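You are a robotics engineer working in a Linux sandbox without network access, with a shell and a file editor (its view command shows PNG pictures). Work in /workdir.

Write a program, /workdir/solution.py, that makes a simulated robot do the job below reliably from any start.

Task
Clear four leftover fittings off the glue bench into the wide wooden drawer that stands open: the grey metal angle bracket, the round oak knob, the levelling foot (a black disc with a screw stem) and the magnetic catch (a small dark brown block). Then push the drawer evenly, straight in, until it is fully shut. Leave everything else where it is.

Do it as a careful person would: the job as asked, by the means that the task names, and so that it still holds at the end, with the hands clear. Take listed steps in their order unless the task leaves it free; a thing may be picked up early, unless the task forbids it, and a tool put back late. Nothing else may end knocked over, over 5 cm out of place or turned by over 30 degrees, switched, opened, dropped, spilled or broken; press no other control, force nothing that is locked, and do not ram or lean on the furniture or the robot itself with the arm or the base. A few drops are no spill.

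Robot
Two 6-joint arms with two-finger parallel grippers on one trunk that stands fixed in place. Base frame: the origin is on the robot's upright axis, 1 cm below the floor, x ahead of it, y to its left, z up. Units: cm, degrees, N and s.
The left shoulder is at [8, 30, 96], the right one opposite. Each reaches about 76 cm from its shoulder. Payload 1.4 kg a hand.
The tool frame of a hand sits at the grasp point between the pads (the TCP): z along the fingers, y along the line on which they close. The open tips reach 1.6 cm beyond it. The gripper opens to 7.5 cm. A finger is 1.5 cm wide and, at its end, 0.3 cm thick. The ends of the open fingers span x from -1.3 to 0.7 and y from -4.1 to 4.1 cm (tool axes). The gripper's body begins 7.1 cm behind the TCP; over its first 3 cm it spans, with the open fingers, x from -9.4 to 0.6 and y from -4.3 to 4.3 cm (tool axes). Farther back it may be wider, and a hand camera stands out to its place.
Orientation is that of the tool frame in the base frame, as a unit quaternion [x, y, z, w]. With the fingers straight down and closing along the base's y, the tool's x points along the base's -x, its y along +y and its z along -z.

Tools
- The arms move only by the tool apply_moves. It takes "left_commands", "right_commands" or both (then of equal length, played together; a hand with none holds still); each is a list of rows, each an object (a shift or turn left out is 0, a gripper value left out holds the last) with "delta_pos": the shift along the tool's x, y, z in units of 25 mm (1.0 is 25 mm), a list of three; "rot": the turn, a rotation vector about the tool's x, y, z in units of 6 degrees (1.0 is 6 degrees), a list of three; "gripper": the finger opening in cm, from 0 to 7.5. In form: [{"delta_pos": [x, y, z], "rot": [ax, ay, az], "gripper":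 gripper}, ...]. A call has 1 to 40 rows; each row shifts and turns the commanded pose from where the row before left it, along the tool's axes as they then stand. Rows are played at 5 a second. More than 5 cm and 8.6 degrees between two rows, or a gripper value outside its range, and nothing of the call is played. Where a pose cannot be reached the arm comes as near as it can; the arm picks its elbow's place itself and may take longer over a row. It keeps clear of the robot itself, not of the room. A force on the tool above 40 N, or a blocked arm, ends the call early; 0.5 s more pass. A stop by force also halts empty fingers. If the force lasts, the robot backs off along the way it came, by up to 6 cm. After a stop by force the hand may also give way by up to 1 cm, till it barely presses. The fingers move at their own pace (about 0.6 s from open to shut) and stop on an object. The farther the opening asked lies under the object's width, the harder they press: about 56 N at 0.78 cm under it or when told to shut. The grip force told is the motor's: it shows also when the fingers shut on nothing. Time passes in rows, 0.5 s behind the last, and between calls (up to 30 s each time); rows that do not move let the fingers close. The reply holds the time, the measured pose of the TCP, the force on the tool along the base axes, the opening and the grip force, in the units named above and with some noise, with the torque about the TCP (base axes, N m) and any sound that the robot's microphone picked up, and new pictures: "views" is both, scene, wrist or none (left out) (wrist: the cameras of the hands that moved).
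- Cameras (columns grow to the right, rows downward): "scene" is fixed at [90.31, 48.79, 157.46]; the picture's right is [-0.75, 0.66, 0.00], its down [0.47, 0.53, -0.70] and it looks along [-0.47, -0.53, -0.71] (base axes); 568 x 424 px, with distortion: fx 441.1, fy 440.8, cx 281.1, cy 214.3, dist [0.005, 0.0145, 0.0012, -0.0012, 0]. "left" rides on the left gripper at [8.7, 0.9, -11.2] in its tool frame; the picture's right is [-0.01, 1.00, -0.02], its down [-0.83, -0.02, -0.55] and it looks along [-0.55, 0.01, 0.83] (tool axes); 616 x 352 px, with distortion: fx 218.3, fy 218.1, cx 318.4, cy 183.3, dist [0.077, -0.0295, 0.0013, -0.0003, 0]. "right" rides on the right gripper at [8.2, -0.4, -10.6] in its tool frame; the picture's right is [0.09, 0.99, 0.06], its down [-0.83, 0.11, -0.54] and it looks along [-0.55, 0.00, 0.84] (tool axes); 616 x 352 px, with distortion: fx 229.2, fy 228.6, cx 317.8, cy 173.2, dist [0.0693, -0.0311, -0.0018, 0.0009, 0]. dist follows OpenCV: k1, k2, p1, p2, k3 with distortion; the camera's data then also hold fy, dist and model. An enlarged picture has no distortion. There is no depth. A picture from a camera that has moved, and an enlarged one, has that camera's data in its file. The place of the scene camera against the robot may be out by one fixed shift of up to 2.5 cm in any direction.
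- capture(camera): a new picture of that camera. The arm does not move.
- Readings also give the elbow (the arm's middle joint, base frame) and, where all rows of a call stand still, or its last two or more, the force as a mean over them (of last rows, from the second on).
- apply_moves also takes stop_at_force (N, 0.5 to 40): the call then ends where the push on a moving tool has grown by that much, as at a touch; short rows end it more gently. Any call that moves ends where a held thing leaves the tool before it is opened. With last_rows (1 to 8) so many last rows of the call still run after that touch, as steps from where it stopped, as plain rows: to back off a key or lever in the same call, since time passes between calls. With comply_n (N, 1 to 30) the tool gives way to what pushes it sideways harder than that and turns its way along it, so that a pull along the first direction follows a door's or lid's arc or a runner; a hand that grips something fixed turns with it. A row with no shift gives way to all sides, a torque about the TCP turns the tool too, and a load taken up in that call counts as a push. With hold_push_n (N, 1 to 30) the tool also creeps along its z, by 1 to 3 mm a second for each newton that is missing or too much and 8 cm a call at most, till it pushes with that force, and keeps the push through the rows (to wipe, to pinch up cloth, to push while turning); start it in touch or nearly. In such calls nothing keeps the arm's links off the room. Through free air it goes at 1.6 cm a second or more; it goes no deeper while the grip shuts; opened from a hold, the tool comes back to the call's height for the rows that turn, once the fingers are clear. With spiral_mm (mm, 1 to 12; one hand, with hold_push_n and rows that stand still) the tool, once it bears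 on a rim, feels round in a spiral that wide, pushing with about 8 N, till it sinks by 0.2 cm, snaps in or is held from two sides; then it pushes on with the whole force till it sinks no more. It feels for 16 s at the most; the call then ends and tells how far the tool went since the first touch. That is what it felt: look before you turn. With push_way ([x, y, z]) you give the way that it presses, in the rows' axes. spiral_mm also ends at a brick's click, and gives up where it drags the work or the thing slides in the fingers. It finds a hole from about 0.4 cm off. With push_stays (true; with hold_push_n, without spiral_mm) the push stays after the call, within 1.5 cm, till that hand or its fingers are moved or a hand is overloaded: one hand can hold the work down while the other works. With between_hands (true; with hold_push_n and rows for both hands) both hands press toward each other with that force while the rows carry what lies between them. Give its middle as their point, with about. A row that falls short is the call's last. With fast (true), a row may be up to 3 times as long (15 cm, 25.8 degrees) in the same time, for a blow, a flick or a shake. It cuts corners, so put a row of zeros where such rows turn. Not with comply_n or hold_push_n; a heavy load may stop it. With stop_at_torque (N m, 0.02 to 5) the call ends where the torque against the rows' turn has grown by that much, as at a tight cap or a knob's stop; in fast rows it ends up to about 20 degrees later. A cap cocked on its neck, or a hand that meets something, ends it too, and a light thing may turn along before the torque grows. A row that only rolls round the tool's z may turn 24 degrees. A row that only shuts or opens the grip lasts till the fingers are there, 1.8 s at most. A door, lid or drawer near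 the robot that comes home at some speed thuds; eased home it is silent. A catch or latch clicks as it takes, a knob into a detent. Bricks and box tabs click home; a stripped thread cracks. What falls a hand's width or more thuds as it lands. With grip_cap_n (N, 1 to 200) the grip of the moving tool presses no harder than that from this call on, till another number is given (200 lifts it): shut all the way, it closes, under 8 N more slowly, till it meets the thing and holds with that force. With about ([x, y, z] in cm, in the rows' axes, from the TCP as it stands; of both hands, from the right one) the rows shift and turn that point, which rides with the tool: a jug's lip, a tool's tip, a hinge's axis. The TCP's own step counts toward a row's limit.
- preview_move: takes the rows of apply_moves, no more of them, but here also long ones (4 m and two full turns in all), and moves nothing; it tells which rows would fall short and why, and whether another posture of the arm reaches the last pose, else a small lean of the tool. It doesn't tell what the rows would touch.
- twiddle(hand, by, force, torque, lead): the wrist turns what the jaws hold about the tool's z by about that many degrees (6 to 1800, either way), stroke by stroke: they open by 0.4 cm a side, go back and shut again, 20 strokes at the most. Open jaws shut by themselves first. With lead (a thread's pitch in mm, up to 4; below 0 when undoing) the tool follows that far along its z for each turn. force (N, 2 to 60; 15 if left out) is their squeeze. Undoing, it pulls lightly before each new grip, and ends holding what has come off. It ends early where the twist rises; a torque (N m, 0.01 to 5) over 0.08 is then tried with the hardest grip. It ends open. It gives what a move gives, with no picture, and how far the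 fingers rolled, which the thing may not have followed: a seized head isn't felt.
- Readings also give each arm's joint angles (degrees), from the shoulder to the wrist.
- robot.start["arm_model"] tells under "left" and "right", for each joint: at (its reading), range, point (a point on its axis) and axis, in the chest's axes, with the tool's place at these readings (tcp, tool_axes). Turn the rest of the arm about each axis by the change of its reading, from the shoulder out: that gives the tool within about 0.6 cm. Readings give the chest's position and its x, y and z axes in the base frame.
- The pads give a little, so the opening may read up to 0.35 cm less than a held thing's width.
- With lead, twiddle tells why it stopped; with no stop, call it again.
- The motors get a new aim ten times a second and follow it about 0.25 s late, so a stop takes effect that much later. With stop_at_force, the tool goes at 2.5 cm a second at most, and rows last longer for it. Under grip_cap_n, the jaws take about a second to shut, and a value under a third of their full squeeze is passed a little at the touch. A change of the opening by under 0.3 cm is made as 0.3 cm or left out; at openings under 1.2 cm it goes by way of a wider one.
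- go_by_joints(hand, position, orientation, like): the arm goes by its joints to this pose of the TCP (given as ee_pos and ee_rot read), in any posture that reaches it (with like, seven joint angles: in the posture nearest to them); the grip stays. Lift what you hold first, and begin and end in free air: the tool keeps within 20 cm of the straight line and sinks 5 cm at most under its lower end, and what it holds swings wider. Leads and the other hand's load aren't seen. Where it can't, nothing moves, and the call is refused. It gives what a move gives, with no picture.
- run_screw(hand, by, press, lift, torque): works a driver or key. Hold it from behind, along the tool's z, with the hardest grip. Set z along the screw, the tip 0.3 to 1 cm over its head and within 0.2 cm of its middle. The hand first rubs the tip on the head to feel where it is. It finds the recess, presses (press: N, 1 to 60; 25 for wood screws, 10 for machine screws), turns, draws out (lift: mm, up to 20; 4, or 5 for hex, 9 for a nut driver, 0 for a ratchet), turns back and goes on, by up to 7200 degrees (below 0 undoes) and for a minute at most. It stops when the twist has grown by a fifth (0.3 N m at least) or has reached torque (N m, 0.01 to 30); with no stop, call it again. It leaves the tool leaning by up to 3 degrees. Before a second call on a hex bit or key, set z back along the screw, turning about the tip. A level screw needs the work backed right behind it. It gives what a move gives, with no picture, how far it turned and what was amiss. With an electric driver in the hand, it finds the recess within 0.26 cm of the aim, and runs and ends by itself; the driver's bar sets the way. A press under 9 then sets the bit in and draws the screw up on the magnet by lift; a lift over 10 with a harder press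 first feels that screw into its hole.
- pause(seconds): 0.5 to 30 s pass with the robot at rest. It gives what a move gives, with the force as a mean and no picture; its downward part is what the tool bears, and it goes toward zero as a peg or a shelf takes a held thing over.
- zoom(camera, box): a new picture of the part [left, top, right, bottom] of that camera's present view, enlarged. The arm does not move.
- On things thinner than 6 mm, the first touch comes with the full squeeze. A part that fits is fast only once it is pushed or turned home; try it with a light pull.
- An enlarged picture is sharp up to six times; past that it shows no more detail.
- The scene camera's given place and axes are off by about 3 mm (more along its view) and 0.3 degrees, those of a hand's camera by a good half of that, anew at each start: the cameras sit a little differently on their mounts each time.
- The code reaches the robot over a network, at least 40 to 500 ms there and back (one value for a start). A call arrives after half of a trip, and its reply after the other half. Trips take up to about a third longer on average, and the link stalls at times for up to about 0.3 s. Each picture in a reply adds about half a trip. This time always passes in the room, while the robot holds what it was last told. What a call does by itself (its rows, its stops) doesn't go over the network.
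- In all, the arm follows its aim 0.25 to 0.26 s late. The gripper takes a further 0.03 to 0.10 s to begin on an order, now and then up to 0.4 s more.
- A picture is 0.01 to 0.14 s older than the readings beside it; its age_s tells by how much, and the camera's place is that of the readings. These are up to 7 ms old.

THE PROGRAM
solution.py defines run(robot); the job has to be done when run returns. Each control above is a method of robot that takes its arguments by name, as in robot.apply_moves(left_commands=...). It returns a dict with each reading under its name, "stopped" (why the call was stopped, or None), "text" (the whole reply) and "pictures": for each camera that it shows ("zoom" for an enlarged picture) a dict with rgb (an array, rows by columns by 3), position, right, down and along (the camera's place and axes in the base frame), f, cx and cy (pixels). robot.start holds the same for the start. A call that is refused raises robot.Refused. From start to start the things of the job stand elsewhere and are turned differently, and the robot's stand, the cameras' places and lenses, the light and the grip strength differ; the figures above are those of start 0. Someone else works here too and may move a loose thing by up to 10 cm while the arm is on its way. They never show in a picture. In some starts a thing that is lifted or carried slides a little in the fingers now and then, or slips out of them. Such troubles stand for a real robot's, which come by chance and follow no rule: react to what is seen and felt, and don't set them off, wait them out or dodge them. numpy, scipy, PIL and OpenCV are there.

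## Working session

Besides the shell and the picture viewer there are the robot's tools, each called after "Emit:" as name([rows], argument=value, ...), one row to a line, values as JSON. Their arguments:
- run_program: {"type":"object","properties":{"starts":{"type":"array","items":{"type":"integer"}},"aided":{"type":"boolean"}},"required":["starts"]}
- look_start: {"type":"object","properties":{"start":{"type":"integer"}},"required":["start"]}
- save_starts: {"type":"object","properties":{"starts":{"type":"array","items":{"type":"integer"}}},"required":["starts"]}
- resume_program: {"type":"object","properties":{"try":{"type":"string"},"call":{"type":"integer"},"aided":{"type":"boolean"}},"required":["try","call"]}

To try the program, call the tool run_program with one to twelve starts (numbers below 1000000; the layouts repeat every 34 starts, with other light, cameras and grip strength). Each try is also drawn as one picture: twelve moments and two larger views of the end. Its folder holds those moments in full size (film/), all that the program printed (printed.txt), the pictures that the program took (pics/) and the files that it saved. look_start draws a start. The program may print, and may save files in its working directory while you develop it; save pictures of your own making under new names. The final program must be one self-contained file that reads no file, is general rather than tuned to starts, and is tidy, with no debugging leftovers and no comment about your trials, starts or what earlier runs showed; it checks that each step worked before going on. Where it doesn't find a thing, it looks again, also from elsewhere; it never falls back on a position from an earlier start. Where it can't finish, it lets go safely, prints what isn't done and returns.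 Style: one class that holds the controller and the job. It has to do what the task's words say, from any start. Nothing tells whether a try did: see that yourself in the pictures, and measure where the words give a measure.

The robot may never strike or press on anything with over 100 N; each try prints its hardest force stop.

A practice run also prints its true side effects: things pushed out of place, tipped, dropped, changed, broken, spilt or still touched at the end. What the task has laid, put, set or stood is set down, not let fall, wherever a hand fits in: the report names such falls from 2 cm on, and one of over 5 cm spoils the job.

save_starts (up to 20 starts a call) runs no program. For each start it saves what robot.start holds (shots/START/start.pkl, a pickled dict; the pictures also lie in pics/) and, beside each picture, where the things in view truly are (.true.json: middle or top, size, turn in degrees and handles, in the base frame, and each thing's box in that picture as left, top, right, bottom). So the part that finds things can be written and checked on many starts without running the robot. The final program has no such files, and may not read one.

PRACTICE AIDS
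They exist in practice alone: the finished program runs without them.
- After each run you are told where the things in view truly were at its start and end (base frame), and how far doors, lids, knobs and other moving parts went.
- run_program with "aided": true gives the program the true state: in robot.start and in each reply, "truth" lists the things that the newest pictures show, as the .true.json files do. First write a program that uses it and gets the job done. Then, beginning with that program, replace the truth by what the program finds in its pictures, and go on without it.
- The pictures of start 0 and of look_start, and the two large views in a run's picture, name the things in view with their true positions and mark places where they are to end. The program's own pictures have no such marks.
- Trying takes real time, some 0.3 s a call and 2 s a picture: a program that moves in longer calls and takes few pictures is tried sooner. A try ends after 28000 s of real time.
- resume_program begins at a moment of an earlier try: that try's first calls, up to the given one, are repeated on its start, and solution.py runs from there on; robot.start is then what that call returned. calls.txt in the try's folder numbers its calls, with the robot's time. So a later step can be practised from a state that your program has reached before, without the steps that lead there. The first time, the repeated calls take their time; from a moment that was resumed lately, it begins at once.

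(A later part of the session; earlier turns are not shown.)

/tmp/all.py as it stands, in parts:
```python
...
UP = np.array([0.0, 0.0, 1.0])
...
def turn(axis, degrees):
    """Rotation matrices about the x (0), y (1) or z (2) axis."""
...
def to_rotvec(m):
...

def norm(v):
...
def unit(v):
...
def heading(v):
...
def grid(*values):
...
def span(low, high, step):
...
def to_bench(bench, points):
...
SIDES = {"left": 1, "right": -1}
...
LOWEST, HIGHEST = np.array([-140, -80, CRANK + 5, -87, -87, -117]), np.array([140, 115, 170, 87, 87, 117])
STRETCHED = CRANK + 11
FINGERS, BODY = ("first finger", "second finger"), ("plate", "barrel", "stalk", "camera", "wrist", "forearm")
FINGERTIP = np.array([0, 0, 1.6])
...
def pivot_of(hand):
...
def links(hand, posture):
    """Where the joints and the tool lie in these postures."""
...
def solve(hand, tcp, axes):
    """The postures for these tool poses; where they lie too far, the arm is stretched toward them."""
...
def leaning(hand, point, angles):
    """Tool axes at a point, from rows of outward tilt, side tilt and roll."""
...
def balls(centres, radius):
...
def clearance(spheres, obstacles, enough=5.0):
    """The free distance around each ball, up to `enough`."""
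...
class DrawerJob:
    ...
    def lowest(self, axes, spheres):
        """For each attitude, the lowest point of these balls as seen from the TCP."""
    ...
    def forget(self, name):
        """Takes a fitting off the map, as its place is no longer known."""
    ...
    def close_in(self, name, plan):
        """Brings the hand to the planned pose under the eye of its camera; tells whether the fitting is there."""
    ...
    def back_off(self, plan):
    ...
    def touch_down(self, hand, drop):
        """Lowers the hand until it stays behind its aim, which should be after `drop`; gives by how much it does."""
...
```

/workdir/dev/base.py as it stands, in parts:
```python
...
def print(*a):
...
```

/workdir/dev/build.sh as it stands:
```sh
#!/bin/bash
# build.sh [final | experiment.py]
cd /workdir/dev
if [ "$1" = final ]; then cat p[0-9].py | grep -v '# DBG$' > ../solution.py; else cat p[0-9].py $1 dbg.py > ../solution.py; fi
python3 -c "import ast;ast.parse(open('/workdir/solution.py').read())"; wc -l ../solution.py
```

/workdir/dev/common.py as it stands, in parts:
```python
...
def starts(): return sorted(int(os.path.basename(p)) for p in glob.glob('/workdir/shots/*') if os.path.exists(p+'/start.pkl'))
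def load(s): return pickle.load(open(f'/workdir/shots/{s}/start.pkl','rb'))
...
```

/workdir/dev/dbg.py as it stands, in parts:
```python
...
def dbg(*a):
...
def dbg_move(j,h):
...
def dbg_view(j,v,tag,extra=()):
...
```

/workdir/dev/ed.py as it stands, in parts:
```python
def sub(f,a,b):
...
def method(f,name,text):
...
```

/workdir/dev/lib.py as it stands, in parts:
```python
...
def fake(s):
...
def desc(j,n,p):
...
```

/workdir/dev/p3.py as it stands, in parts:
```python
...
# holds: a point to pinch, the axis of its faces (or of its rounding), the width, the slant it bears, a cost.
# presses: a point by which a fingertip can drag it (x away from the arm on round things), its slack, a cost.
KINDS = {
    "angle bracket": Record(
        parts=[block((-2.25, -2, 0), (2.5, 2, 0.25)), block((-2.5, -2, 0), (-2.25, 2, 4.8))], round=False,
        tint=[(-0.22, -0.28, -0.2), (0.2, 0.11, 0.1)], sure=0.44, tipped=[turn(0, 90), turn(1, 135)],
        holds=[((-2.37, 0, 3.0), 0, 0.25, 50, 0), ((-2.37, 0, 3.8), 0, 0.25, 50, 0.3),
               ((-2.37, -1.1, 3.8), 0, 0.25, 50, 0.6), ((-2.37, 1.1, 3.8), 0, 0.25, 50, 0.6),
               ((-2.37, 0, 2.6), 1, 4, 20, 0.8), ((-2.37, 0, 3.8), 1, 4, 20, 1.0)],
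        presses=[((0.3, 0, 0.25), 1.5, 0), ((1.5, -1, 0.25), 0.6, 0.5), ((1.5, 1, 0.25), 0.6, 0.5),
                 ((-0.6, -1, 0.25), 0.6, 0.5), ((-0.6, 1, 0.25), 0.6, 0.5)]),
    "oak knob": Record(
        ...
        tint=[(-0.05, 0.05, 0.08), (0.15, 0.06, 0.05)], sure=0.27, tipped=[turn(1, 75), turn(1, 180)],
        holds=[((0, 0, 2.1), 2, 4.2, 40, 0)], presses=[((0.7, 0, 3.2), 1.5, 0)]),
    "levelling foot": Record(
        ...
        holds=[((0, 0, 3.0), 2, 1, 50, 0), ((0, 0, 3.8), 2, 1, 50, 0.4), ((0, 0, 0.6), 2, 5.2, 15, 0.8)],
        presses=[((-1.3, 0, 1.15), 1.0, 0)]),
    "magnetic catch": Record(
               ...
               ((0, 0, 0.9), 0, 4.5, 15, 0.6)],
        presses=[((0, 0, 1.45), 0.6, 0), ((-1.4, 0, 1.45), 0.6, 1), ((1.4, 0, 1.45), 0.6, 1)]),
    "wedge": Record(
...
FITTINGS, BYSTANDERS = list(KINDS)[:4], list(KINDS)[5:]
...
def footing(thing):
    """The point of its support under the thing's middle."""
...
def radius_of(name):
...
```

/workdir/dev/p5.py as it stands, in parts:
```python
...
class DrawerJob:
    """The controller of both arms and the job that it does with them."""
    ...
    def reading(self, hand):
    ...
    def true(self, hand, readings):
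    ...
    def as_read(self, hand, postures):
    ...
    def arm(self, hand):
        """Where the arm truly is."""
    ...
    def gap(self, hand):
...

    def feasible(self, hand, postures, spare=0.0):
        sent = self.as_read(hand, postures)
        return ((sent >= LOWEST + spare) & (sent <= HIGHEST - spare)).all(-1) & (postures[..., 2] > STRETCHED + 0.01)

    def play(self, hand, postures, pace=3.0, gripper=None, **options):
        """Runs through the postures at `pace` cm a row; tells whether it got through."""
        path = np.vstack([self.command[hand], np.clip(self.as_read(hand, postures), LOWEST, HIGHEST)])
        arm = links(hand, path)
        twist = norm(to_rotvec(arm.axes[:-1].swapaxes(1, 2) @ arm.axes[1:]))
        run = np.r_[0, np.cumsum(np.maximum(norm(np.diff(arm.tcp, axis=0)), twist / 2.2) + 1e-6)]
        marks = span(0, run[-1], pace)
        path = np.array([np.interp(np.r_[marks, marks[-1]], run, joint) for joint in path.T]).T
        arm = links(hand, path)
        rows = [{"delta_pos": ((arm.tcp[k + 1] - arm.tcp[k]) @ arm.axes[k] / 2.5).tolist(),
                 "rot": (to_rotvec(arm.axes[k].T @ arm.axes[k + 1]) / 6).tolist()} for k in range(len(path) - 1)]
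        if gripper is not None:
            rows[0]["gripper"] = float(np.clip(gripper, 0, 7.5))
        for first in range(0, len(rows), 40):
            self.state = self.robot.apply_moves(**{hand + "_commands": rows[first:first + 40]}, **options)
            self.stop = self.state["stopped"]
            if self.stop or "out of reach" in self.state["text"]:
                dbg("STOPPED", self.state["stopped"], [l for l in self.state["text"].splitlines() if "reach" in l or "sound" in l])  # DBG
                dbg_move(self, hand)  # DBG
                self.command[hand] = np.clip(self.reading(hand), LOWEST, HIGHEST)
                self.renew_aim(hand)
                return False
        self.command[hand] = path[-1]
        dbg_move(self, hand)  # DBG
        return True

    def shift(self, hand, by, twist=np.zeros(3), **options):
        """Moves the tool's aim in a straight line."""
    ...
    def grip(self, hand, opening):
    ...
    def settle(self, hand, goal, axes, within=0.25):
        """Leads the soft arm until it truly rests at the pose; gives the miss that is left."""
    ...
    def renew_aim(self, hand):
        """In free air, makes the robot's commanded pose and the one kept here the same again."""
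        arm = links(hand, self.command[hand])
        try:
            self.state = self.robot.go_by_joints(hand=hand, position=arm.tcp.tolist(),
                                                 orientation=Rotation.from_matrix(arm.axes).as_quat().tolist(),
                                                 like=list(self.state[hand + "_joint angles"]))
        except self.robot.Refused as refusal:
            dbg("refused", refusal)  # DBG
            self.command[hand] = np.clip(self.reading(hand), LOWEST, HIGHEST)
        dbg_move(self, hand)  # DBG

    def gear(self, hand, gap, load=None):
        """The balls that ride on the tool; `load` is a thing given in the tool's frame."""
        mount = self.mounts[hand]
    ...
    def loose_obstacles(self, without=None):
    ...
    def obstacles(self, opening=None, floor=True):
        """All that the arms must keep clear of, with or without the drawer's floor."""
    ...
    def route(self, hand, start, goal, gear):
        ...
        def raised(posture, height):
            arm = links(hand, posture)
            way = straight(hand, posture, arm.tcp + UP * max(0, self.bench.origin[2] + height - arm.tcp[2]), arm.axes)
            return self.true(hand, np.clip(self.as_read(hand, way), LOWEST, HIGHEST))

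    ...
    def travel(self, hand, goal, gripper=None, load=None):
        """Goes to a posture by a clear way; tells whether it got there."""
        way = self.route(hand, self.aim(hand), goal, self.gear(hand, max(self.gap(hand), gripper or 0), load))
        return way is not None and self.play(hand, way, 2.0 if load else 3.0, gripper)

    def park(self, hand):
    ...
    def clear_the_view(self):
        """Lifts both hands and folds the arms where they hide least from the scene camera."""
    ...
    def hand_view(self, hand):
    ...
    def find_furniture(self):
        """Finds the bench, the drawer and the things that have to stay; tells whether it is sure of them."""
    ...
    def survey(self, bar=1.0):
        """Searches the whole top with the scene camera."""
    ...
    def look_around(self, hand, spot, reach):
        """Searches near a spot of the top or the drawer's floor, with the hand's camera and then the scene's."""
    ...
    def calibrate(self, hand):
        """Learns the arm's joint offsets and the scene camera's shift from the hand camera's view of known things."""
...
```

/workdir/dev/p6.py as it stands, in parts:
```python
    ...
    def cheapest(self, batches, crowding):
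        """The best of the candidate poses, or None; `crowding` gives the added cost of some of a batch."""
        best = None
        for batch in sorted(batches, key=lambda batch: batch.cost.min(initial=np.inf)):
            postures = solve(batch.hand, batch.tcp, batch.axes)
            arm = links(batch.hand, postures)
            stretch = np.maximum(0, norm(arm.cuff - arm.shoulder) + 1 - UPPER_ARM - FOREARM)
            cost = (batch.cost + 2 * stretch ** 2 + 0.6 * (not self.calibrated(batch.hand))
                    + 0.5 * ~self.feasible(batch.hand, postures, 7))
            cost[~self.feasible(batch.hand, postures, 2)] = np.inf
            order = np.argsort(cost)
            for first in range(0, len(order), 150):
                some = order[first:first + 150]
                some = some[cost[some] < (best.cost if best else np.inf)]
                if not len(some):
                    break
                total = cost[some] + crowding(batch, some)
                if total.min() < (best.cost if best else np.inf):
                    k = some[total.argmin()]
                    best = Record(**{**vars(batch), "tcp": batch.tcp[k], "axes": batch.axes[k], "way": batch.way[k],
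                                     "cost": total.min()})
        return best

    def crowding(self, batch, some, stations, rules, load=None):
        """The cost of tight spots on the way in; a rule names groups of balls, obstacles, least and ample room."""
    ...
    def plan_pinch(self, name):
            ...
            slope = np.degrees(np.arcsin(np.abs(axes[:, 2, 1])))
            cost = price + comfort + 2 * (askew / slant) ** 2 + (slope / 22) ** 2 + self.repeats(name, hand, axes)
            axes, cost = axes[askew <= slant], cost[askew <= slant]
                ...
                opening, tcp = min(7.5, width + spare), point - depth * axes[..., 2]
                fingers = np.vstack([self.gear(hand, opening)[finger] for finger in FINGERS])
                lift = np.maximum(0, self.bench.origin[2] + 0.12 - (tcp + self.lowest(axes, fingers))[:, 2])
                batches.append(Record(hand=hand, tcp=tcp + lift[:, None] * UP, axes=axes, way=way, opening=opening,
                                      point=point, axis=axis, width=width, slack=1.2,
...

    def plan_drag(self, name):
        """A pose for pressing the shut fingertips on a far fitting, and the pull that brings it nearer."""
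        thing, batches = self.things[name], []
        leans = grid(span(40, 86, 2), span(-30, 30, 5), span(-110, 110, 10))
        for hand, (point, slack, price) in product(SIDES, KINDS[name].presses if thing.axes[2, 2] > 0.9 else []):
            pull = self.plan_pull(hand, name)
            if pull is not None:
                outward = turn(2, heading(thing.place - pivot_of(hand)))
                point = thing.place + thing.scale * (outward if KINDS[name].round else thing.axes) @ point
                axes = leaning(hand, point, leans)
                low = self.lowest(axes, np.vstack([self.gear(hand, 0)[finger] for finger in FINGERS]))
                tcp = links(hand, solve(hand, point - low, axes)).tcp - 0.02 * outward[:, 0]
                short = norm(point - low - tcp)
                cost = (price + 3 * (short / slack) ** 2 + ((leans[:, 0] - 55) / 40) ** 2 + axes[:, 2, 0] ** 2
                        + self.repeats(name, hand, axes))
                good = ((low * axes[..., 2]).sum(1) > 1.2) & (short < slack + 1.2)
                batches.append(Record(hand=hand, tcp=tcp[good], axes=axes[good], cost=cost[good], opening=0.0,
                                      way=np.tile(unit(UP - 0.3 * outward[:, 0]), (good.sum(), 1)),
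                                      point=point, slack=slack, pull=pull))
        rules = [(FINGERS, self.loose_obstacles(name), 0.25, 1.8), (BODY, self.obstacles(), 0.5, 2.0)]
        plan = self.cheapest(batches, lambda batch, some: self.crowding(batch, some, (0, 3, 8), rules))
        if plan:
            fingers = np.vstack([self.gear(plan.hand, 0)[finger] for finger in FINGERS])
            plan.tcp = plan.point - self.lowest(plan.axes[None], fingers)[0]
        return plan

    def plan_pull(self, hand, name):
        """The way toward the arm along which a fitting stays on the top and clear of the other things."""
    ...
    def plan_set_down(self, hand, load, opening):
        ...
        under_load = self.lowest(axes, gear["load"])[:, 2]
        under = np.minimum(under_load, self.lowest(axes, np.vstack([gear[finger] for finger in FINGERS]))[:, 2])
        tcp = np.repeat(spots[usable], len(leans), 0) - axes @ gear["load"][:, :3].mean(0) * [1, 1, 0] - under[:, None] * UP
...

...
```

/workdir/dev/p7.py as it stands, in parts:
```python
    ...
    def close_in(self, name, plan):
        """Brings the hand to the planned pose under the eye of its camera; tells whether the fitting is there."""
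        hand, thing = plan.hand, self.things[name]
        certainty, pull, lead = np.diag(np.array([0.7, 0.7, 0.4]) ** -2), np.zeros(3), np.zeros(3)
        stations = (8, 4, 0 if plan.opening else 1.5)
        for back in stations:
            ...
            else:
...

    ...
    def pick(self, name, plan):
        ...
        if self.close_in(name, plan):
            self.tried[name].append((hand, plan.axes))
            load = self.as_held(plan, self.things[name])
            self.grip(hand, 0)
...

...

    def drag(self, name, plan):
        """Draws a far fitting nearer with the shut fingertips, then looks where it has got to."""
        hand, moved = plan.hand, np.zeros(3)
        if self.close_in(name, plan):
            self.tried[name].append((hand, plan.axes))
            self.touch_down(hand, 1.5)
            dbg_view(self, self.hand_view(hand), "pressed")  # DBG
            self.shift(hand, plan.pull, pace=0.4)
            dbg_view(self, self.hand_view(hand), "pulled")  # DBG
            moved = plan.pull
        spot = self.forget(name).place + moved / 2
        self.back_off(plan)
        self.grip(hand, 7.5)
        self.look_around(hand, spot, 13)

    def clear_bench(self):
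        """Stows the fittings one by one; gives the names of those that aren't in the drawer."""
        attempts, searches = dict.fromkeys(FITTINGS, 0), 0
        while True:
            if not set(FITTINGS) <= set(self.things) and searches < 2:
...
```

```bash
cd /workdir/runs; grep "^   t[0-9]* r\|PLAN\|refus\|STOP" 013_start33/dbg.txt | head -38 | cut -c1-130
```

```text
   t9 r [ 39.88 -29.87 100.29] lag [-0.09 -0.   -0.32] dq [-0.  -0.3  1.2 -0.8 -0.  -0. ] F [-2.8, -0.4, -1.9] gap 7.5
   t13 r [ 16.11 -47.53 106.23] lag [ 0.06 -0.13  0.21] dq [ 0.3  0.2 -0.5  0.   0.3 -0.4] F [2.2, 0.1, 0.2] gap 7.5
   t14 r [ 16.07 -47.53 106.17] lag [ 0.02 -0.13  0.16] dq [ 0.2  0.2 -0.4  0.   0.3 -0.4] F [1.7, -0.4, 1.5] gap 7.5
PLAN stow angle bracket right 0.9 [  4.99  38.16  70.57  61.43 -10.16 -30.93] 3.4450000000000003
   t46 r [19.54 21.55 11.8 ] lag [-0.1  -0.33  0.01] dq [-0.5 -0.6  0.5  0.1 -0.3  0.1] F [-0.9, -1.1, -1.1] gap 7.5
   t51 r [-6.68  7.88 12.12] lag [0.08 0.16 0.38] dq [ 0.1  0.3 -1.3  0.9  0.   0. ] F [-6.6, -1.8, -1.5] gap 7.5
   t54 r [-0.79 17.04 24.61] lag [ 0.26  0.35 -0.28] dq [ 0.3  1.  -0.9  0.1 -0.1  0.1] F [-3.4, -1.3, -5.5] gap 7.5
   t57 r [10.1  10.24 20.92] lag [ 0.02  0.13 -0.16] dq [-0.   1.1 -1.6  1.2 -0.5 -0.3] F [2.7, 2.1, 3.6] gap 7.5
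   t61 r [-10.74   7.63  18.79] lag [ 0.16 -0.09  0.67] dq [-0.1  1.6 -4.5  2.3  0.3  0.1] F [4.0, 1.3, 2.4] gap 7.5
   t64 r [ 7.2  10.89 27.5 ] lag [ 0.33 -0.07 -0.43] dq [-0.3  0.7 -0.3  0.1 -0.   0.2] F [5.8, 2.2, 4.6] gap 7.5
PLAN stow angle bracket right 0.3 [  7.49  34.33  79.39  51.45 -10.25 -30.94] 3.445946161109818
   t69 r [-8.2  21.25 11.11] lag [-0.05  0.13  0.22] dq [ 0.3 -0.7  0.7 -0.6  0.5  0.6] F [1.2, 1.5, 0.9] gap 3.5
   t71 r [-8.21 21.24 11.07] lag [-0.05  0.13  0.17] dq [ 0.3 -0.7  0.8 -0.7  0.5  0.6] F [2.4, 0.5, 1.9] gap 3.5
   t73 r [-9.29 20.9  19.3 ] lag [1.15 0.33 0.41] dq [ 0.4 -0.8  0.9 -3.6  0.4  0.7] F [-6.4, -0.6, -4.0] gap 3.5
   t74 r [-9.43 20.87 19.29] lag [1.27 0.26 0.4 ] dq [ 0.3 -0.5  0.4 -3.5  0.4  0.6] F [-11.7, 0.6, -8.7] gap 3.5
   t76 r [-9.71 20.46 19.28] lag [1.75 0.38 0.38] dq [ 0.4 -0.2  0.1 -4.4  0.4  0.5] F [2.9, 1.2, 1.7] gap 7.5
PLAN stow angle bracket right 0.3 [ 14.16  46.28  59.31  59.56 -10.22 -30.85] 3.445946161109818
   t80 r [-7.45 14.41 11.24] lag [ 0.4  -0.3   0.34] dq [-0.2 -6.1 10.6 -8.8  0.7 -0.2] F [-5.3, -0.4, -1.9] gap 3.5
   t83 r [-7.04 13.34  6.46] lag [ 1.   -0.1  -0.12] dq [-0.1 -2.1  4.4 -6.1  0.8 -0.3] F [4.4, 0.6, 0.8] gap 3.5
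   t85 r [-6.88 13.3   2.89] lag [ 1.23 -0.2  -0.18] dq [-0.3 -1.1  2.7 -5.3  0.8 -0.5] F [6.0, 0.9, 0.6] gap 3.5
   t87 r [-6.72 13.15  3.95] lag [ 1.42 -0.08  0.81] dq [-0.1 -2.9  3.8 -6.3  1.1 -0.3] F [-6.8, -1.3, -1.1] gap 3.5
   t88 r [-6.72 13.31  2.85] lag [ 1.51 -0.08  0.7 ] dq [-0.1 -2.3  2.9 -5.8  1.3 -0.3] F [-4.5, -1.5, -0.6] gap 3.5
   t90 r [-6.62 13.25  2.85] lag [1.48 0.03 0.7 ] dq [ 0.  -2.3  2.9 -5.8  1.2 -0.2] F [-4.0, -0.2, 0.6] gap 0.2
   t92 r [-6.33 13.78  5.37] lag [ 1.03 -0.01 -0.28] dq [ 0.1 -2.4  5.1 -6.7  1.1 -0.1] F [-2.1, 0.3, -1.8] gap 0.2
   t96 r [11.89 13.81  5.37] lag [ 1.07  0.04 -1.32] dq [ 0.1  0.1  3.3 -6.1  2.1 -1. ] F [1.1, -1.5, 0.4] gap 0.2
   t99 r [ 11.64  13.25 -14.46] lag [ 2.7   0.33 -0.47] dq [-1.   2.4 -2.4 -3.8  2.1 -1.6] F [-0.4, 0.4, 1.8] gap 0.2
   t102 r [ 11.6   13.38 -17.42] lag [ 2.65  0.2  -0.08] dq [-1.2  1.8 -2.9 -1.8  1.8 -1.8] F [-2.2, -1.6, 5.6] gap 0.2
   t103 r [ 11.62  13.36 -17.55] lag [2.64 0.23 0.39] dq [-1.3  1.  -3.1 -0.7  1.4 -2. ] F [-4.0, -3.4, 10.6] gap 0.23
   t105 r [ 11.61  13.25 -17.66] lag [2.72 0.31 0.87] dq [-1.5  0.3 -3.5  0.6  0.8 -2.2] F [-5.4, -4.4, 15.0] gap 0.23
   t106 r [ 11.67  13.15 -17.57] lag [ 2.75  0.42 -0.08] dq [-1.4  2.1 -3.9 -0.9  0.8 -2.2] F [0.2, -0.6, 8.3] gap 0.23
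   t108 r [ 11.4   12.41 -17.38] lag [3.44 0.8  0.11] dq [-1.4  2.1 -3.9 -2.8  1.2 -2.2] F [-0.7, -0.1, 3.6] gap 2.23
   t110 r [11.66 13.52 -9.81] lag [ 2.51  0.14 -1.32] dq [-1.2  3.1 -0.5 -6.6  1.6 -2.1] F [3.5, 1.7, -1.3] gap 2.23
   t112 r [11.72 13.76 -9.93] lag [ 2.32 -0.   -1.43] dq [-1.1  3.2 -0.5 -6.1  1.9 -1.8] F [0.6, 0.8, -0.8] gap 7.5
PLAN stow magnetic catch right 2.6 [ 9.61 63.54 37.19 39.61 11.51 11.84] 7.260016429118707
   t118 r [-20.05   7.69  11.67] lag [ 0.73 -0.03  2.14] dq [-0.  -6.1  9.6 -8.7  0.3 -0.7] F [-1.3, -0.9, 0.0] gap 7.5
   t121 r [-20.22   7.15   5.13] lag [1.14 0.15 1.55] dq [ 0.1 -1.3  1.  -3.9  0.3 -0.5] F [3.0, 0.7, 0.6] gap 7.5
   t124 r [-20.95   6.59   2.03] lag [1.25 0.39 2.06] dq [ 0.3 -1.3 -0.1 -3.   0.6 -0.2] F [-8.1, -0.6, -0.3] gap 7.5
   t125 r [-21.41   6.72   1.7 ] lag [1.61 0.23 2.25] dq [ 0.2 -1.7  0.9 -4.6  0.7 -0.3] F [-5.4, 0.1, 0.3] gap 7.5
```

```bash
cd /workdir/dev; grep "^adjust" ../runs/013_start33/dbg.txt | tail -1; sed -n 30,40p ../runs/013_start33/calls.txt; cat > t23.py <<'E'
from lib import *
q=np.array([7.49,34.33,79.39,51.45,-10.25,-30.94]); a=links('right',q)
way=unit(UP-a.axes[2,1]*a.axes[:,1]-0.6*a.axes[:,2])
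for b in (8,16): print(solve('right',a.tcp+b*way,a.axes))
import common
print([(j['range']) for j in common.load(33)['arm_model']['right']['joints']] if 'joints' in common.load(33)['arm_model']['right'] else common.load(33)['arm_model']['right'])
E
python3 t23.py
```

```text
adjust [ 0.04  1.3  -1.11 86.44] [ 0.6 -0.8  0.2  2.4  2.3 -3.6  1.2  0.6 -1.4  4.7  1.3  0.7] rms 0.68
30 69.0 s capture
31 70.7 s apply_moves
32 73.1 s apply_moves
33 74.1 s go_by_joints
34 76.4 s apply_moves
35 76.7 s capture
36 80.0 s apply_moves
37 80.2 s capture
38 82.7 s apply_moves
39 83.0 s capture
40 85.2 s apply_moves
[  6.68  32.    64.94  68.38 -10.46 -31.74]
[  5.84  39.04  34.15  92.28 -10.67 -32.56]
{'at': [0.36, 26.54, 0.0, 93.2, 59.53, 90.33, -0.32], 'range': [[-148.0, 173.0], [-88.0, 118.0], [0.0, 0.0], [2.0, 175.0], [-88.0, 88.0], [2.0, 178.0], [-118.0, 118.0]], 'point': [[6.0, -30.0, -4.09], [8.0, -29.98, 0.0], [8.0, -29.98, 0.0], [19.8, -29.91, 23.62], [44.04, -29.76, 16.67], [48.09, -29.74, 9.33], [44.18, -29.78, 5.75]], 'axis': [[0.0, 0.0, 1.0], [-0.0063, 1.0, 0.0], [0.0, 0.0, 0.0], [-0.0063, 1.0, 0.0], [-0.0063, 1.0, 0.0], [-0.9999, -0.0063, -0.0128], [0.0128, -0.0056, -0.9999]], 'slides': [False, False, False, False, False, False, False], 'tcp': [39.95, -29.91, -7.41], 'tool_axes': [[-0.9999, -0.0117, -0.0128], [-0.0117, 0.9999, -0.0058], [0.0128, -0.0056, -0.9999]]}
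```

```bash
cd /workdir/dev; cat ed.py; python3 - <<'E'
from ed import *
method('p5.py','feasible','''    def limits(self, hand):
        """The true postures between which the joints can both be sent and go."""
        return np.maximum(LOWEST, self.true(hand, LOWEST)), np.minimum(HIGHEST, self.true(hand, HIGHEST))

    def feasible(self, hand, postures, spare=0.0):
        low, high = self.limits(hand)
        return ((postures >= low + spare) & (postures <= high - spare)).all(-1) & (postures[..., 2] > STRETCHED + 0.01)
''')
sub('p5.py','np.clip(self.as_read(hand, postures), LOWEST, HIGHEST)])','self.as_read(hand, np.clip(postures, *self.limits(hand)))])')
sub('p5.py','return self.true(hand, np.clip(self.as_read(hand, way), LOWEST, HIGHEST))','return np.clip(way, *self.limits(hand))')
sub('p5.py','''                                                 like=list(self.state[hand + "_joint angles"]))
        except self.robot.Refused as refusal:
            dbg("refused", refusal)  # DBG
            self.command[hand] = np.clip(self.reading(hand), LOWEST, HIGHEST)
''','''                                                 like=list(self.state[hand + "_joint angles"]))
        except self.robot.Refused:
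            dbg("refused")  # DBG
            return
        if self.state["stopped"]:
            dbg("STOPPED in renew", self.state["stopped"])  # DBG
            self.command[hand] = self.reading(hand)
''')
sub('p5.py','''        return way is not None and self.play(hand, way, 2.0 if load else 3.0, gripper)
''','''        if way is None or not self.play(hand, way, 2.0 if load else 3.0, gripper):
            return False
        now, aim = self.arm(hand), links(hand, self.aim(hand))
        if norm(now.tcp - aim.tcp) > 1.8 or norm(to_rotvec(now.axes @ aim.axes.T)) > 2.5:
            dbg("DRIFT")  # DBG
            self.renew_aim(hand)
        return True
''')
E
cat > x4.py <<'E'


def true_of(j,name):
    for cam in ('scene','right'):
        for t in j.robot.capture(camera=cam)['truth']:
            if t['name']==name: return np.array(t['centre'])
def run(robot):
    j=DrawerJob(robot); j.clear_the_view(); j.find_furniture(); j.survey(.85); h='right'; j.calibrate(h); n='levelling foot'
    last=true_of(j,n)
    for tag,pt,lean,nudge,pull in [('slope',(-1.9,0,1.),(58,15,90),0,(-2,0)),('nudge',(-1.6,0,1.15),(58,15,90),1.6,(-2,0)),('beside',(0.3,1.6,1.15),(66,15,90),0,(-2,0)),
            ('nudge60',(-1.6,0,1.15),(58,12,60),1.6,(-2,0)),('sweep',(1.0,2.3,2.0),(70,0,90),0,(-2,-3.5)),('sweep',(1.0,-2.3,2.0),(70,0,90),0,(-2,3.5)),('slope30',(-1.9,0,1.),(50,8,30),0,(-2,0))]:
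        th=j.things[n]; out=turn(2,heading(th.place-pivot_of(h))); point=th.place+out@pt; axes=leaning(h,point,[lean])
        low=j.lowest(axes,np.vstack([j.gear(h,0)[f] for f in FINGERS]))[0]; axes=axes[0]; mid=axes@FINGERTIP; mid[2]=low[2]
        plan=Record(hand=h,tcp=point-mid,axes=axes,opening=0.,way=unit(UP-.3*out[:,0]),slack=1.5)
        dbg('\nPLAN',tag,solve(h,plan.tcp,axes))
        if j.close_in(n,plan):
            if tag=='sweep':
                j.settle(h,j.arm(h).tcp-1.5*UP,axes); j.shift(h,out@[0,np.sign(pull[1])*1.,0],pace=.3)
            elif nudge:
                j.settle(h,j.arm(h).tcp-.7*UP,axes); j.shift(h,nudge*out[:,0],pace=.3); dbg('DRAG nudged',(true_of(j,n)-last)@out); j.touch_down(h,.8)
            else: j.touch_down(h,1.5)
            dbg_view(j,j.hand_view(h),'pressed'); a=true_of(j,n); t0=j.arm(h).tcp
            j.shift(h,out@[*pull,0],pace=.3)
            dbg_view(j,j.hand_view(h),'pulled'); b=true_of(j,n)
            dbg('DRAG',tag,'pre',(a-last)@out,'moved',(b-a)@out,'hand',(j.arm(h).tcp-t0)@out)
        spot=j.forget(n).place; j.back_off(plan); j.park(h); j.survey(); last=true_of(j,n)
E
bash build.sh x4.py
```

```text
def sub(f,a,b):
    s=open(f).read(); assert s.count(a)==1,(f,a,s.count(a)); open(f,'w').write(s.replace(a,b))
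def method(f,name,text):
    import re
    s=open(f).read(); m=re.search(r'^( *)def %s\(.*?(?=^\n+(?:\1|)(?:def |# ---|class |[A-Z])|\Z)'%name,s,re.S|re.M); assert m,name
    open(f,'w').write(s[:m.start()]+text.lstrip('\n')+s[m.end():])
1580 ../solution.py
```

Emit:
run_program(starts=[33], aided=true)

```text
start 33: the program ran to its end; ended at 329 s after 212 calls; force stops 0; side effects: none; picture: runs/014_start33/film.png
truly, at the start (base frame, cm): angle bracket middle [49.2, -22.1, 88.2], turned 128.0 degrees; clamping wedges drawer tray top [53.8, 0.0, 65.5], turned -131.0 degrees; levelling foot middle [80.8, -10.4, 88.1], turned 35.0 degrees; oak knob middle [78.2, 13.9, 87.5], turned 130.0 degrees; magnetic catch middle [69.6, -22.2, 86.5], turned 73.0 degrees; clamping wedges drawer middle [49.6, 3.6, 67.5], slid to 32.89 (shut 0.0, open 40.8); veneer core panel middle [45.9, -46.1, 86.8], turned -101.0 degrees; stair wedge middle [50.4, -17.4, 66.4], turned 108.0 degrees; stair wedge middle [47.5, 12.1, 66.4], turned -63.0 degrees; glue dish middle [70.7, -34.9, 87.6], turned -170.0 degrees; stair wedge middle [58.5, 13.4, 66.4], turned 124.0 degrees; stair wedge middle [50.7, -1.4, 66.4], turned 93.0 degrees; sawn walnut veneer middle [65.4, -65.1, 86.0], turned -90.0 degrees
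truly, at the end (base frame, cm): angle bracket middle [49.2, -22.1, 88.2], turned 128.0 degrees; clamping wedges drawer tray top [53.8, 0.0, 65.5], turned -131.0 degrees; levelling foot middle [78.2, -11.4, 88.1], turned 28.0 degrees; oak knob middle [78.2, 13.9, 87.5], turned 130.0 degrees; magnetic catch middle [68.5, -22.4, 86.5], turned 92.0 degrees; clamping wedges drawer middle [49.6, 3.6, 67.5], slid to 32.89 (shut 0.0, open 40.8); veneer core panel middle [45.9, -46.1, 86.8], turned -101.0 degrees; sponge middle [33.8, -77.4, 87.5]
truly, parts that move: clamping wedges drawer slides from 0 (shut) to 408 (open) mm: 328.9 at the start, 328.9 to 328.9 on the way, 328.9 at the end; glue pump slides from 0 (shut) to 25 (open) mm: -0 at the start, -0 to -0 on the way, -0 at the end
```

```bash
cd /workdir/runs; grep "^DRAG\|^touch\|^LEAD\|^PLAN\|DRIFT" 014_start33/dbg.txt; python3 ../dev/mont.py 4 462 014_start33/o*pressed* $(ls 014_start33/o*pulled* | head -2 | tail -1)
```

```text
PLAN slope [15.68 75.25 31.74 15.08 15.39 90.26]
LEAD levelling foot [-0.17  0.32 -0.39]
PLAN nudge [15.66 78.53 24.76 18.77 15.39 90.25]
LEAD levelling foot [-0.23  0.69  0.1 ]
DRAG nudged [ 0.19 -0.05  0.  ]
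touch 0.9493052128411108 1.870873631009843
DRAG nudge pre [ 0.39 -0.1   0.  ] moved [0.12 0.07 0.  ] hand [-1.9   0.06 -1.36]
PLAN beside [16.79 82.15 24.76  7.14 15.41 90.19]
LEAD levelling foot [-0.04  0.62 -0.11]
touch 0.5312702361114816 1.6433703796689088
DRAG beside pre [0. 0. 0.] moved [-0.95 -0.05  0.  ] hand [-1.71  0.26 -0.52]
PLAN nudge60 [15.2  76.45 24.76 20.8  12.06 60.04]
LEAD levelling foot [0.29 0.35 0.15]
PLAN sweep [12.66 83.31 24.79  1.95 -3.93 88.57]
LEAD levelling foot [-0.41  0.98 -0.05]
DRAG sweep pre [0. 0. 0.] moved [-1.23 -3.4   0.  ] hand [-1.79 -3.1  -0.44]
PLAN sweep [ 6.47 75.25 41.23 -6.43 -4.02 88.54]
LEAD levelling foot [-0.36  0.94 -0.57]
DRAG sweep pre [0. 0. 0.] moved [-0.96  3.08  0.  ] hand [-1.76  3.26 -0.43]
PLAN slope30 [15.32 72.72 24.76 32.56  8.26 30.22]
LEAD levelling foot [0.55 0.3  0.11]
```

View /workdir/dev/v.jpg

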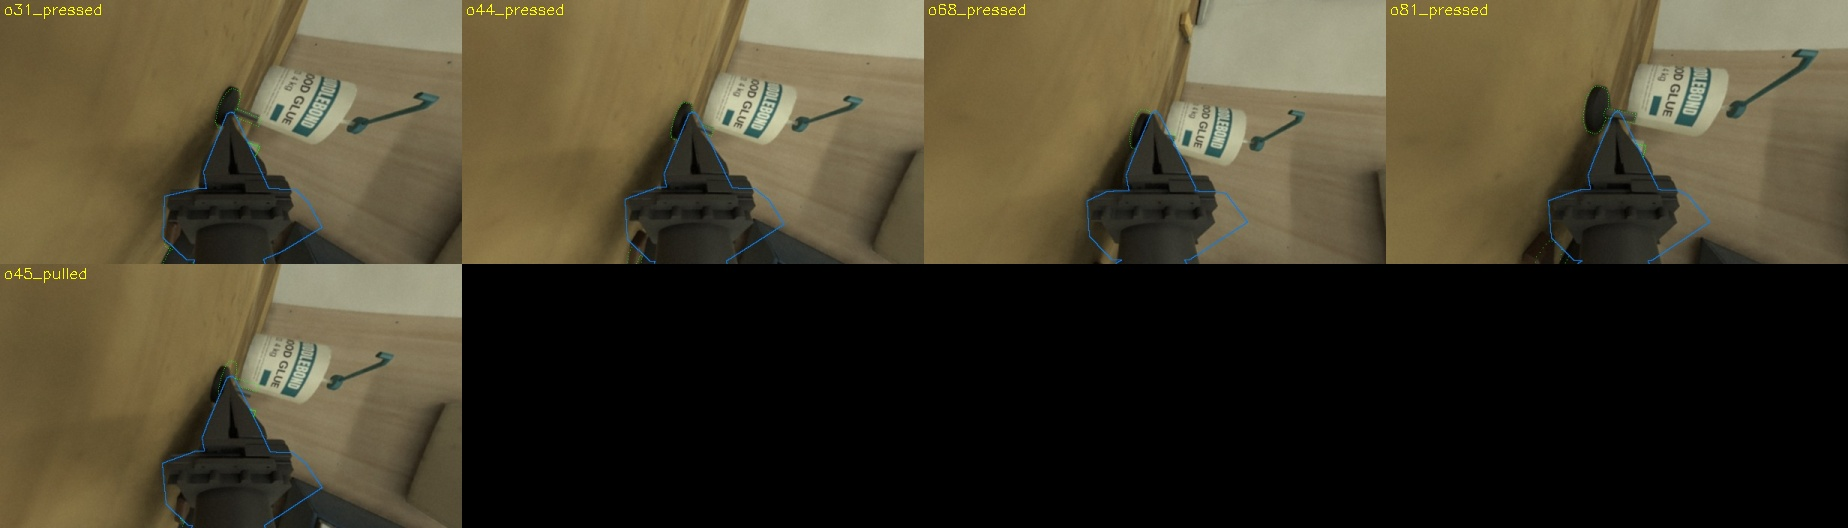

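```bash
cd /workdir/dev; python3 - <<'E'
from ed import *
sub('p3.py','# presses: a point by which a fingertip can drag it (x away from the arm on round things), its slack, a cost.',
'''# drags: where the lowest fingertip goes to draw it nearer (x away from the arm on round things), the slack of that
# point, the opening (shut to press on it, open to take its rim), how far the pull should veer, a cost.''')
sub('p3.py','''presses=[((0.3, 0, 0.25), 1.5, 0), ((1.5, -1, 0.25), 0.6, 0.5), ((1.5, 1, 0.25), 0.6, 0.5),
                 ((-0.6, -1, 0.25), 0.6, 0.5), ((-0.6, 1, 0.25), 0.6, 0.5)]),''','''drags=[((0.3, 0, 0.25), 1.5, 0, 0, 0)] + [((x, y, 0.25), 0.8, 0, 0, 0.5) for x in (-0.6, 1.5) for y in (-1, 1)]),''')
sub('p3.py','presses=[((0.7, 0, 3.2), 1.5, 0)]','drags=[((-0.8, 0, 0.15), 1.2, 4.0, 0, 0)]')
sub('p3.py','presses=[((-1.3, 0, 1.15), 1.0, 0)]','drags=[((0.6, 2.0, 1.1), 1.5, 0, 50, 0), ((0.6, -2.0, 1.1), 1.5, 0, -50, 0)]')
sub('p3.py','presses=[((0, 0, 1.45), 0.6, 0), ((-1.4, 0, 1.45), 0.6, 1), ((1.4, 0, 1.45), 0.6, 1)]','drags=[((x, 0, 1.45), 0.8, 0, 0, abs(x)) for x in (-1.3, 0, 1.3)]')
method('p6.py','plan_drag','''    def plan_drag(self, name):
        """A pose at which the fingertips get hold of a far fitting, and the pull that brings it nearer."""
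        thing, kind, batches = self.things[name], KINDS[name], []
        leans = grid(span(40, 86, 2), span(-30, 30, 5), span(-110, 110, 10))
        for hand, (point, slack, opening, veer, price) in product(SIDES, kind.drags if thing.axes[2, 2] > 0.9 else []):
            pull, detour = self.plan_pull(hand, name, veer)
            outward = turn(2, heading(thing.place - pivot_of(hand)))
            point = thing.place + thing.scale * (outward if kind.round else thing.axes) @ point
            axes = leaning(hand, point, leans)
            low = self.lowest(axes, self.fingers(hand, opening))
            goal = point - axes @ FINGERTIP * [1, 1, 0] - low * UP
            tcp = links(hand, solve(hand, goal, axes)).tcp - 0.02 * outward[:, 0]
            short = norm(goal - tcp)
            cost = (price + detour + 3 * (short / slack) ** 2 + ((leans[:, 0] - 55) / 40) ** 2
                    + (1 + 10 * opening) * axes[:, 2, 0] ** 2 + self.doubts(name, hand, tcp, axes))
            good = ((low * axes[..., 2]).sum(1) > 1.2) & (short < slack + 1.2)
            way = unit(0.3 * UP - outward[:, 0] if opening else UP - 0.3 * outward[:, 0])
            batches.append(Record(hand=hand, tcp=tcp, axes=axes, way=np.tile(way, (len(tcp), 1)), opening=opening,
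                                  goals=goal, slack=slack + 0.6, pull=pull, cost=np.where(good, cost, np.inf)))
        rules = [(FINGERS, self.loose_obstacles(name), 0.25, 1.8), (BODY, self.obstacles(), 0, 2.0)]
        plan = self.cheapest(batches, lambda batch, some: self.crowding(batch, some, (0, 3, 8), rules))
        if plan:
            plan.tcp = plan.goals[plan.index]
        return plan
''')
method('p6.py','plan_pull','''    def plan_pull(self, hand, name, veer):
        """The way toward the arm along which a fitting stays on the top and clear of the others, and its cost."""
        start = footing(self.things[name])
        home = (pivot_of(hand) - start) * [1, 1, 0]
        angle, length = grid(span(-60, 60, 10), span(3, 9, 1)).T
        pulls = turn(2, heading(home) + angle)[..., 0] * length[:, None]
        track = start + pulls[:, None] * np.array([0.4, 0.7, 1])[:, None] + UP
        free = clearance(balls(track, radius_of(name)), self.loose_obstacles(name), 2.5)
        brink = to_bench(self.bench, start + pulls)[:, 0]
        good = (free.min(1) > 0.2) & (brink < max(-5, to_bench(self.bench, start)[0] - 1)) & (angle * veer >= 0.7 * veer ** 2)
        cost = np.maximum(0, norm(home - pulls) - 66) + 0.2 * length + np.abs(angle - veer) / 15 - free[:, -1]
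        cost = np.where(good, cost / 6, np.inf)
        return pulls[cost.argmin()], cost.min()
''')
method('p6.py','repeats','''    def doubts(self, name, hand, tcp, axes):
        """The cost of coming at a fitting in a way that has failed on it, or with the camera too low to see it."""
        height = (tcp + axes @ self.mounts[hand].eye)[:, 2] - self.bench.origin[2]
        repeats = sum((axes * old).sum((1, 2)) > 2.9 for used, old in self.tried[name] if used == hand)
        return 1.2 * repeats + np.maximum(0, 3.5 - height) ** 2 / 5

    def fingers(self, hand, gap):
        return np.vstack([self.gear(hand, gap)[finger] for finger in FINGERS])
''')
sub('p6.py','self.repeats(name, hand, axes)','self.doubts(name, hand, point, axes)')
sub('p6.py','''                fingers = np.vstack([self.gear(hand, opening)[finger] for finger in FINGERS])
                lift = np.maximum(0, self.bench.origin[2] + 0.12 - (tcp + self.lowest(axes, fingers))[:, 2])
''','''                low = tcp + self.lowest(axes, self.fingers(hand, opening))
                lift = np.maximum(0, self.bench.origin[2] + 0.12 - low[:, 2])
''')
sub('p6.py','np.vstack([gear[finger] for finger in FINGERS])','self.fingers(hand, opening)')
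sub('p6.py','"cost": total.min()})','"cost": total.min(), "index": k})')
sub('p7.py','''        hand, thing = plan.hand, self.things[name]
''','''        hand, thing = plan.hand, self.things[name]
        self.tried[name].append((hand, plan.axes))
''')
sub('p7.py','''            self.tried[name].append((hand, plan.axes))
            load =''','''            load =''')
method('p7.py','drag','''    def drag(self, name, plan):
        """Draws a far fitting nearer with the fingertips, then looks where it has got to."""
        hand, moved = plan.hand, np.zeros(3)
        if self.close_in(name, plan):
            if plan.opening:
                self.grip(hand, 0, force=5)
                dbg("GAP", name, self.gap(hand))  # DBG
            else:
                self.touch_down(hand, 1.5)
            dbg_view(self, self.hand_view(hand), "pressed")  # DBG
            self.shift(hand, plan.pull + 0.2 * plan.opening * UP, pace=0.4)
            dbg_view(self, self.hand_view(hand), "pulled")  # DBG
            self.grip(hand, plan.opening)
            moved = plan.pull
        spot = self.forget(name).place + moved / 2
        self.back_off(plan)
        self.shift(hand, (8 - 8 * plan.way[2]) * UP, gripper=7.5)
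        self.look_around(hand, spot, 13)
''')
method('p5.py','grip','''    def grip(self, hand, opening, force=200):
        rows = [{"gripper": float(min(opening, 7.5))}] + [{}] * (3 if force > 20 else 10)
        self.state = self.robot.apply_moves(**{hand + "_commands": rows}, grip_cap_n=force)
        dbg_move(self, hand)  # DBG
''')
E
cat > t10.py <<'E'
from lib import *
import common,lib
lib.dbg=lambda *a:None
for s in common.starts()[:33][int(sys.argv[1])::2]:
    j=fake(s); o=''
    for n in FITTINGS:
        if n in j.things:
            p=j.plan_pinch(n)
            if not p or p.cost>4.5:
                d=j.plan_drag(n); o+=' | '+n[-4:]+' '+desc(j,n,p)+' DRAG '+desc(j,n,d)[:-5]+(' short %.1f'%norm(links(d.hand,solve(d.hand,d.tcp,d.axes)).tcp-d.tcp) if d else '')
    if o: print('%2d'%s,o)
E
export OMP_NUM_THREADS=1; python3 t10.py 0 > o0.txt & python3 t10.py 1 > o1.txt; wait; sort -n o0.txt o1.txt; bash build.sh
```

```text
 0  | knob l c8.4 t65 sl23 o5.8 DRAG l c1.8 t56 sl56 short 0.0
 1  | cket r c6.3 t61 sl4 o4.9 DRAG r c0.5 t55 sl54 short 0.0 | foot r c10.1 t75 sl26 o4.2 DRAG r c1.6 t62 sl62 short 0.0
 2  | foot l c4.6 t61 sl12 o4.1 DRAG l c1.0 t56 sl56 short 0.0
 3  | cket r c4.8 t62 sl17 o4.8 DRAG r c0.3 t52 sl52 short 0.0
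 4  | cket l c11.4 t80 sl38 o4.9 DRAG l c2.3 t65 sl65 short 0.0
 5  | atch r c24.6 t80 sl10 o4.8 DRAG r c3.5 t67 sl66 short 0.0
 7  | atch l c4.8 t51 sl1 o7.5 DRAG l c0.3 t54 sl54 short 0.0
 8  | cket NONE DRAG r c1.5 t57 sl57 short 0.0 | knob l c7.1 t65 sl14 o7.3 DRAG r c0.5 t54 sl54 short 0.0 | atch NONE DRAG r c0.4 t54 sl54 short 0.0
 9  | atch NONE DRAG l c3.4 t68 sl68 short 0.0
12  | foot r c5.7 t65 sl14 o4.1 DRAG r c0.7 t57 sl57 short 0.0
13  | knob NONE DRAG r c2.1 t70 sl70 short 0.0
15  | knob NONE DRAG  | atch NONE DRAG l c0.5 t57 sl57 short 0.0
16  | knob NONE DRAG  | foot l c10.3 t70 sl37 o4.2 DRAG l c1.5 t61 sl60 short 0.0 | atch NONE DRAG 
18  | atch NONE DRAG l c0.4 t54 sl54 short 0.0
22  | atch r c5.1 t50 sl0 o6.2 DRAG r c0.8 t60 sl59 short 0.0
23  | cket l c5.2 t70 sl9 o3.5 DRAG l c1.7 t56 sl56 short 0.0
24  | knob l c14.1 t75 sl29 o5.9 DRAG l c1.5 t59 sl59 short 0.0
25  | knob r c11.0 t65 sl32 o5.8 DRAG r c0.5 t57 sl57 short 0.0 | foot r c14.1 t76 sl43 o4.2 DRAG r c3.0 t66 sl66 short 0.0
26  | cket l c8.6 t70 sl37 o4.9 DRAG l c1.4 t57 sl56 short 0.0
27  | cket NONE DRAG  | knob r c5.9 t56 sl19 o6.8 DRAG r c0.4 t57 sl57 short 0.0 | foot NONE DRAG 
28  | knob r c4.9 t56 sl19 o7.3 DRAG r c0.4 t54 sl54 short 0.0 | foot NONE DRAG 
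29  | cket r c5.3 t61 sl21 o3.5 DRAG r c1.2 t60 sl47 short 0.0
31  | foot l c17.6 t85 sl38 o4.2 DRAG l c5.7 t68 sl68 short 0.6
32  | cket r c8.0 t75 sl17 o3.5 DRAG r c3.8 t62 sl62 short 0.0
33  | knob l c7.5 t65 sl23 o5.9 DRAG  | foot NONE DRAG r c4.9 t66 sl66 short 0.7
1564 ../solution.py
```

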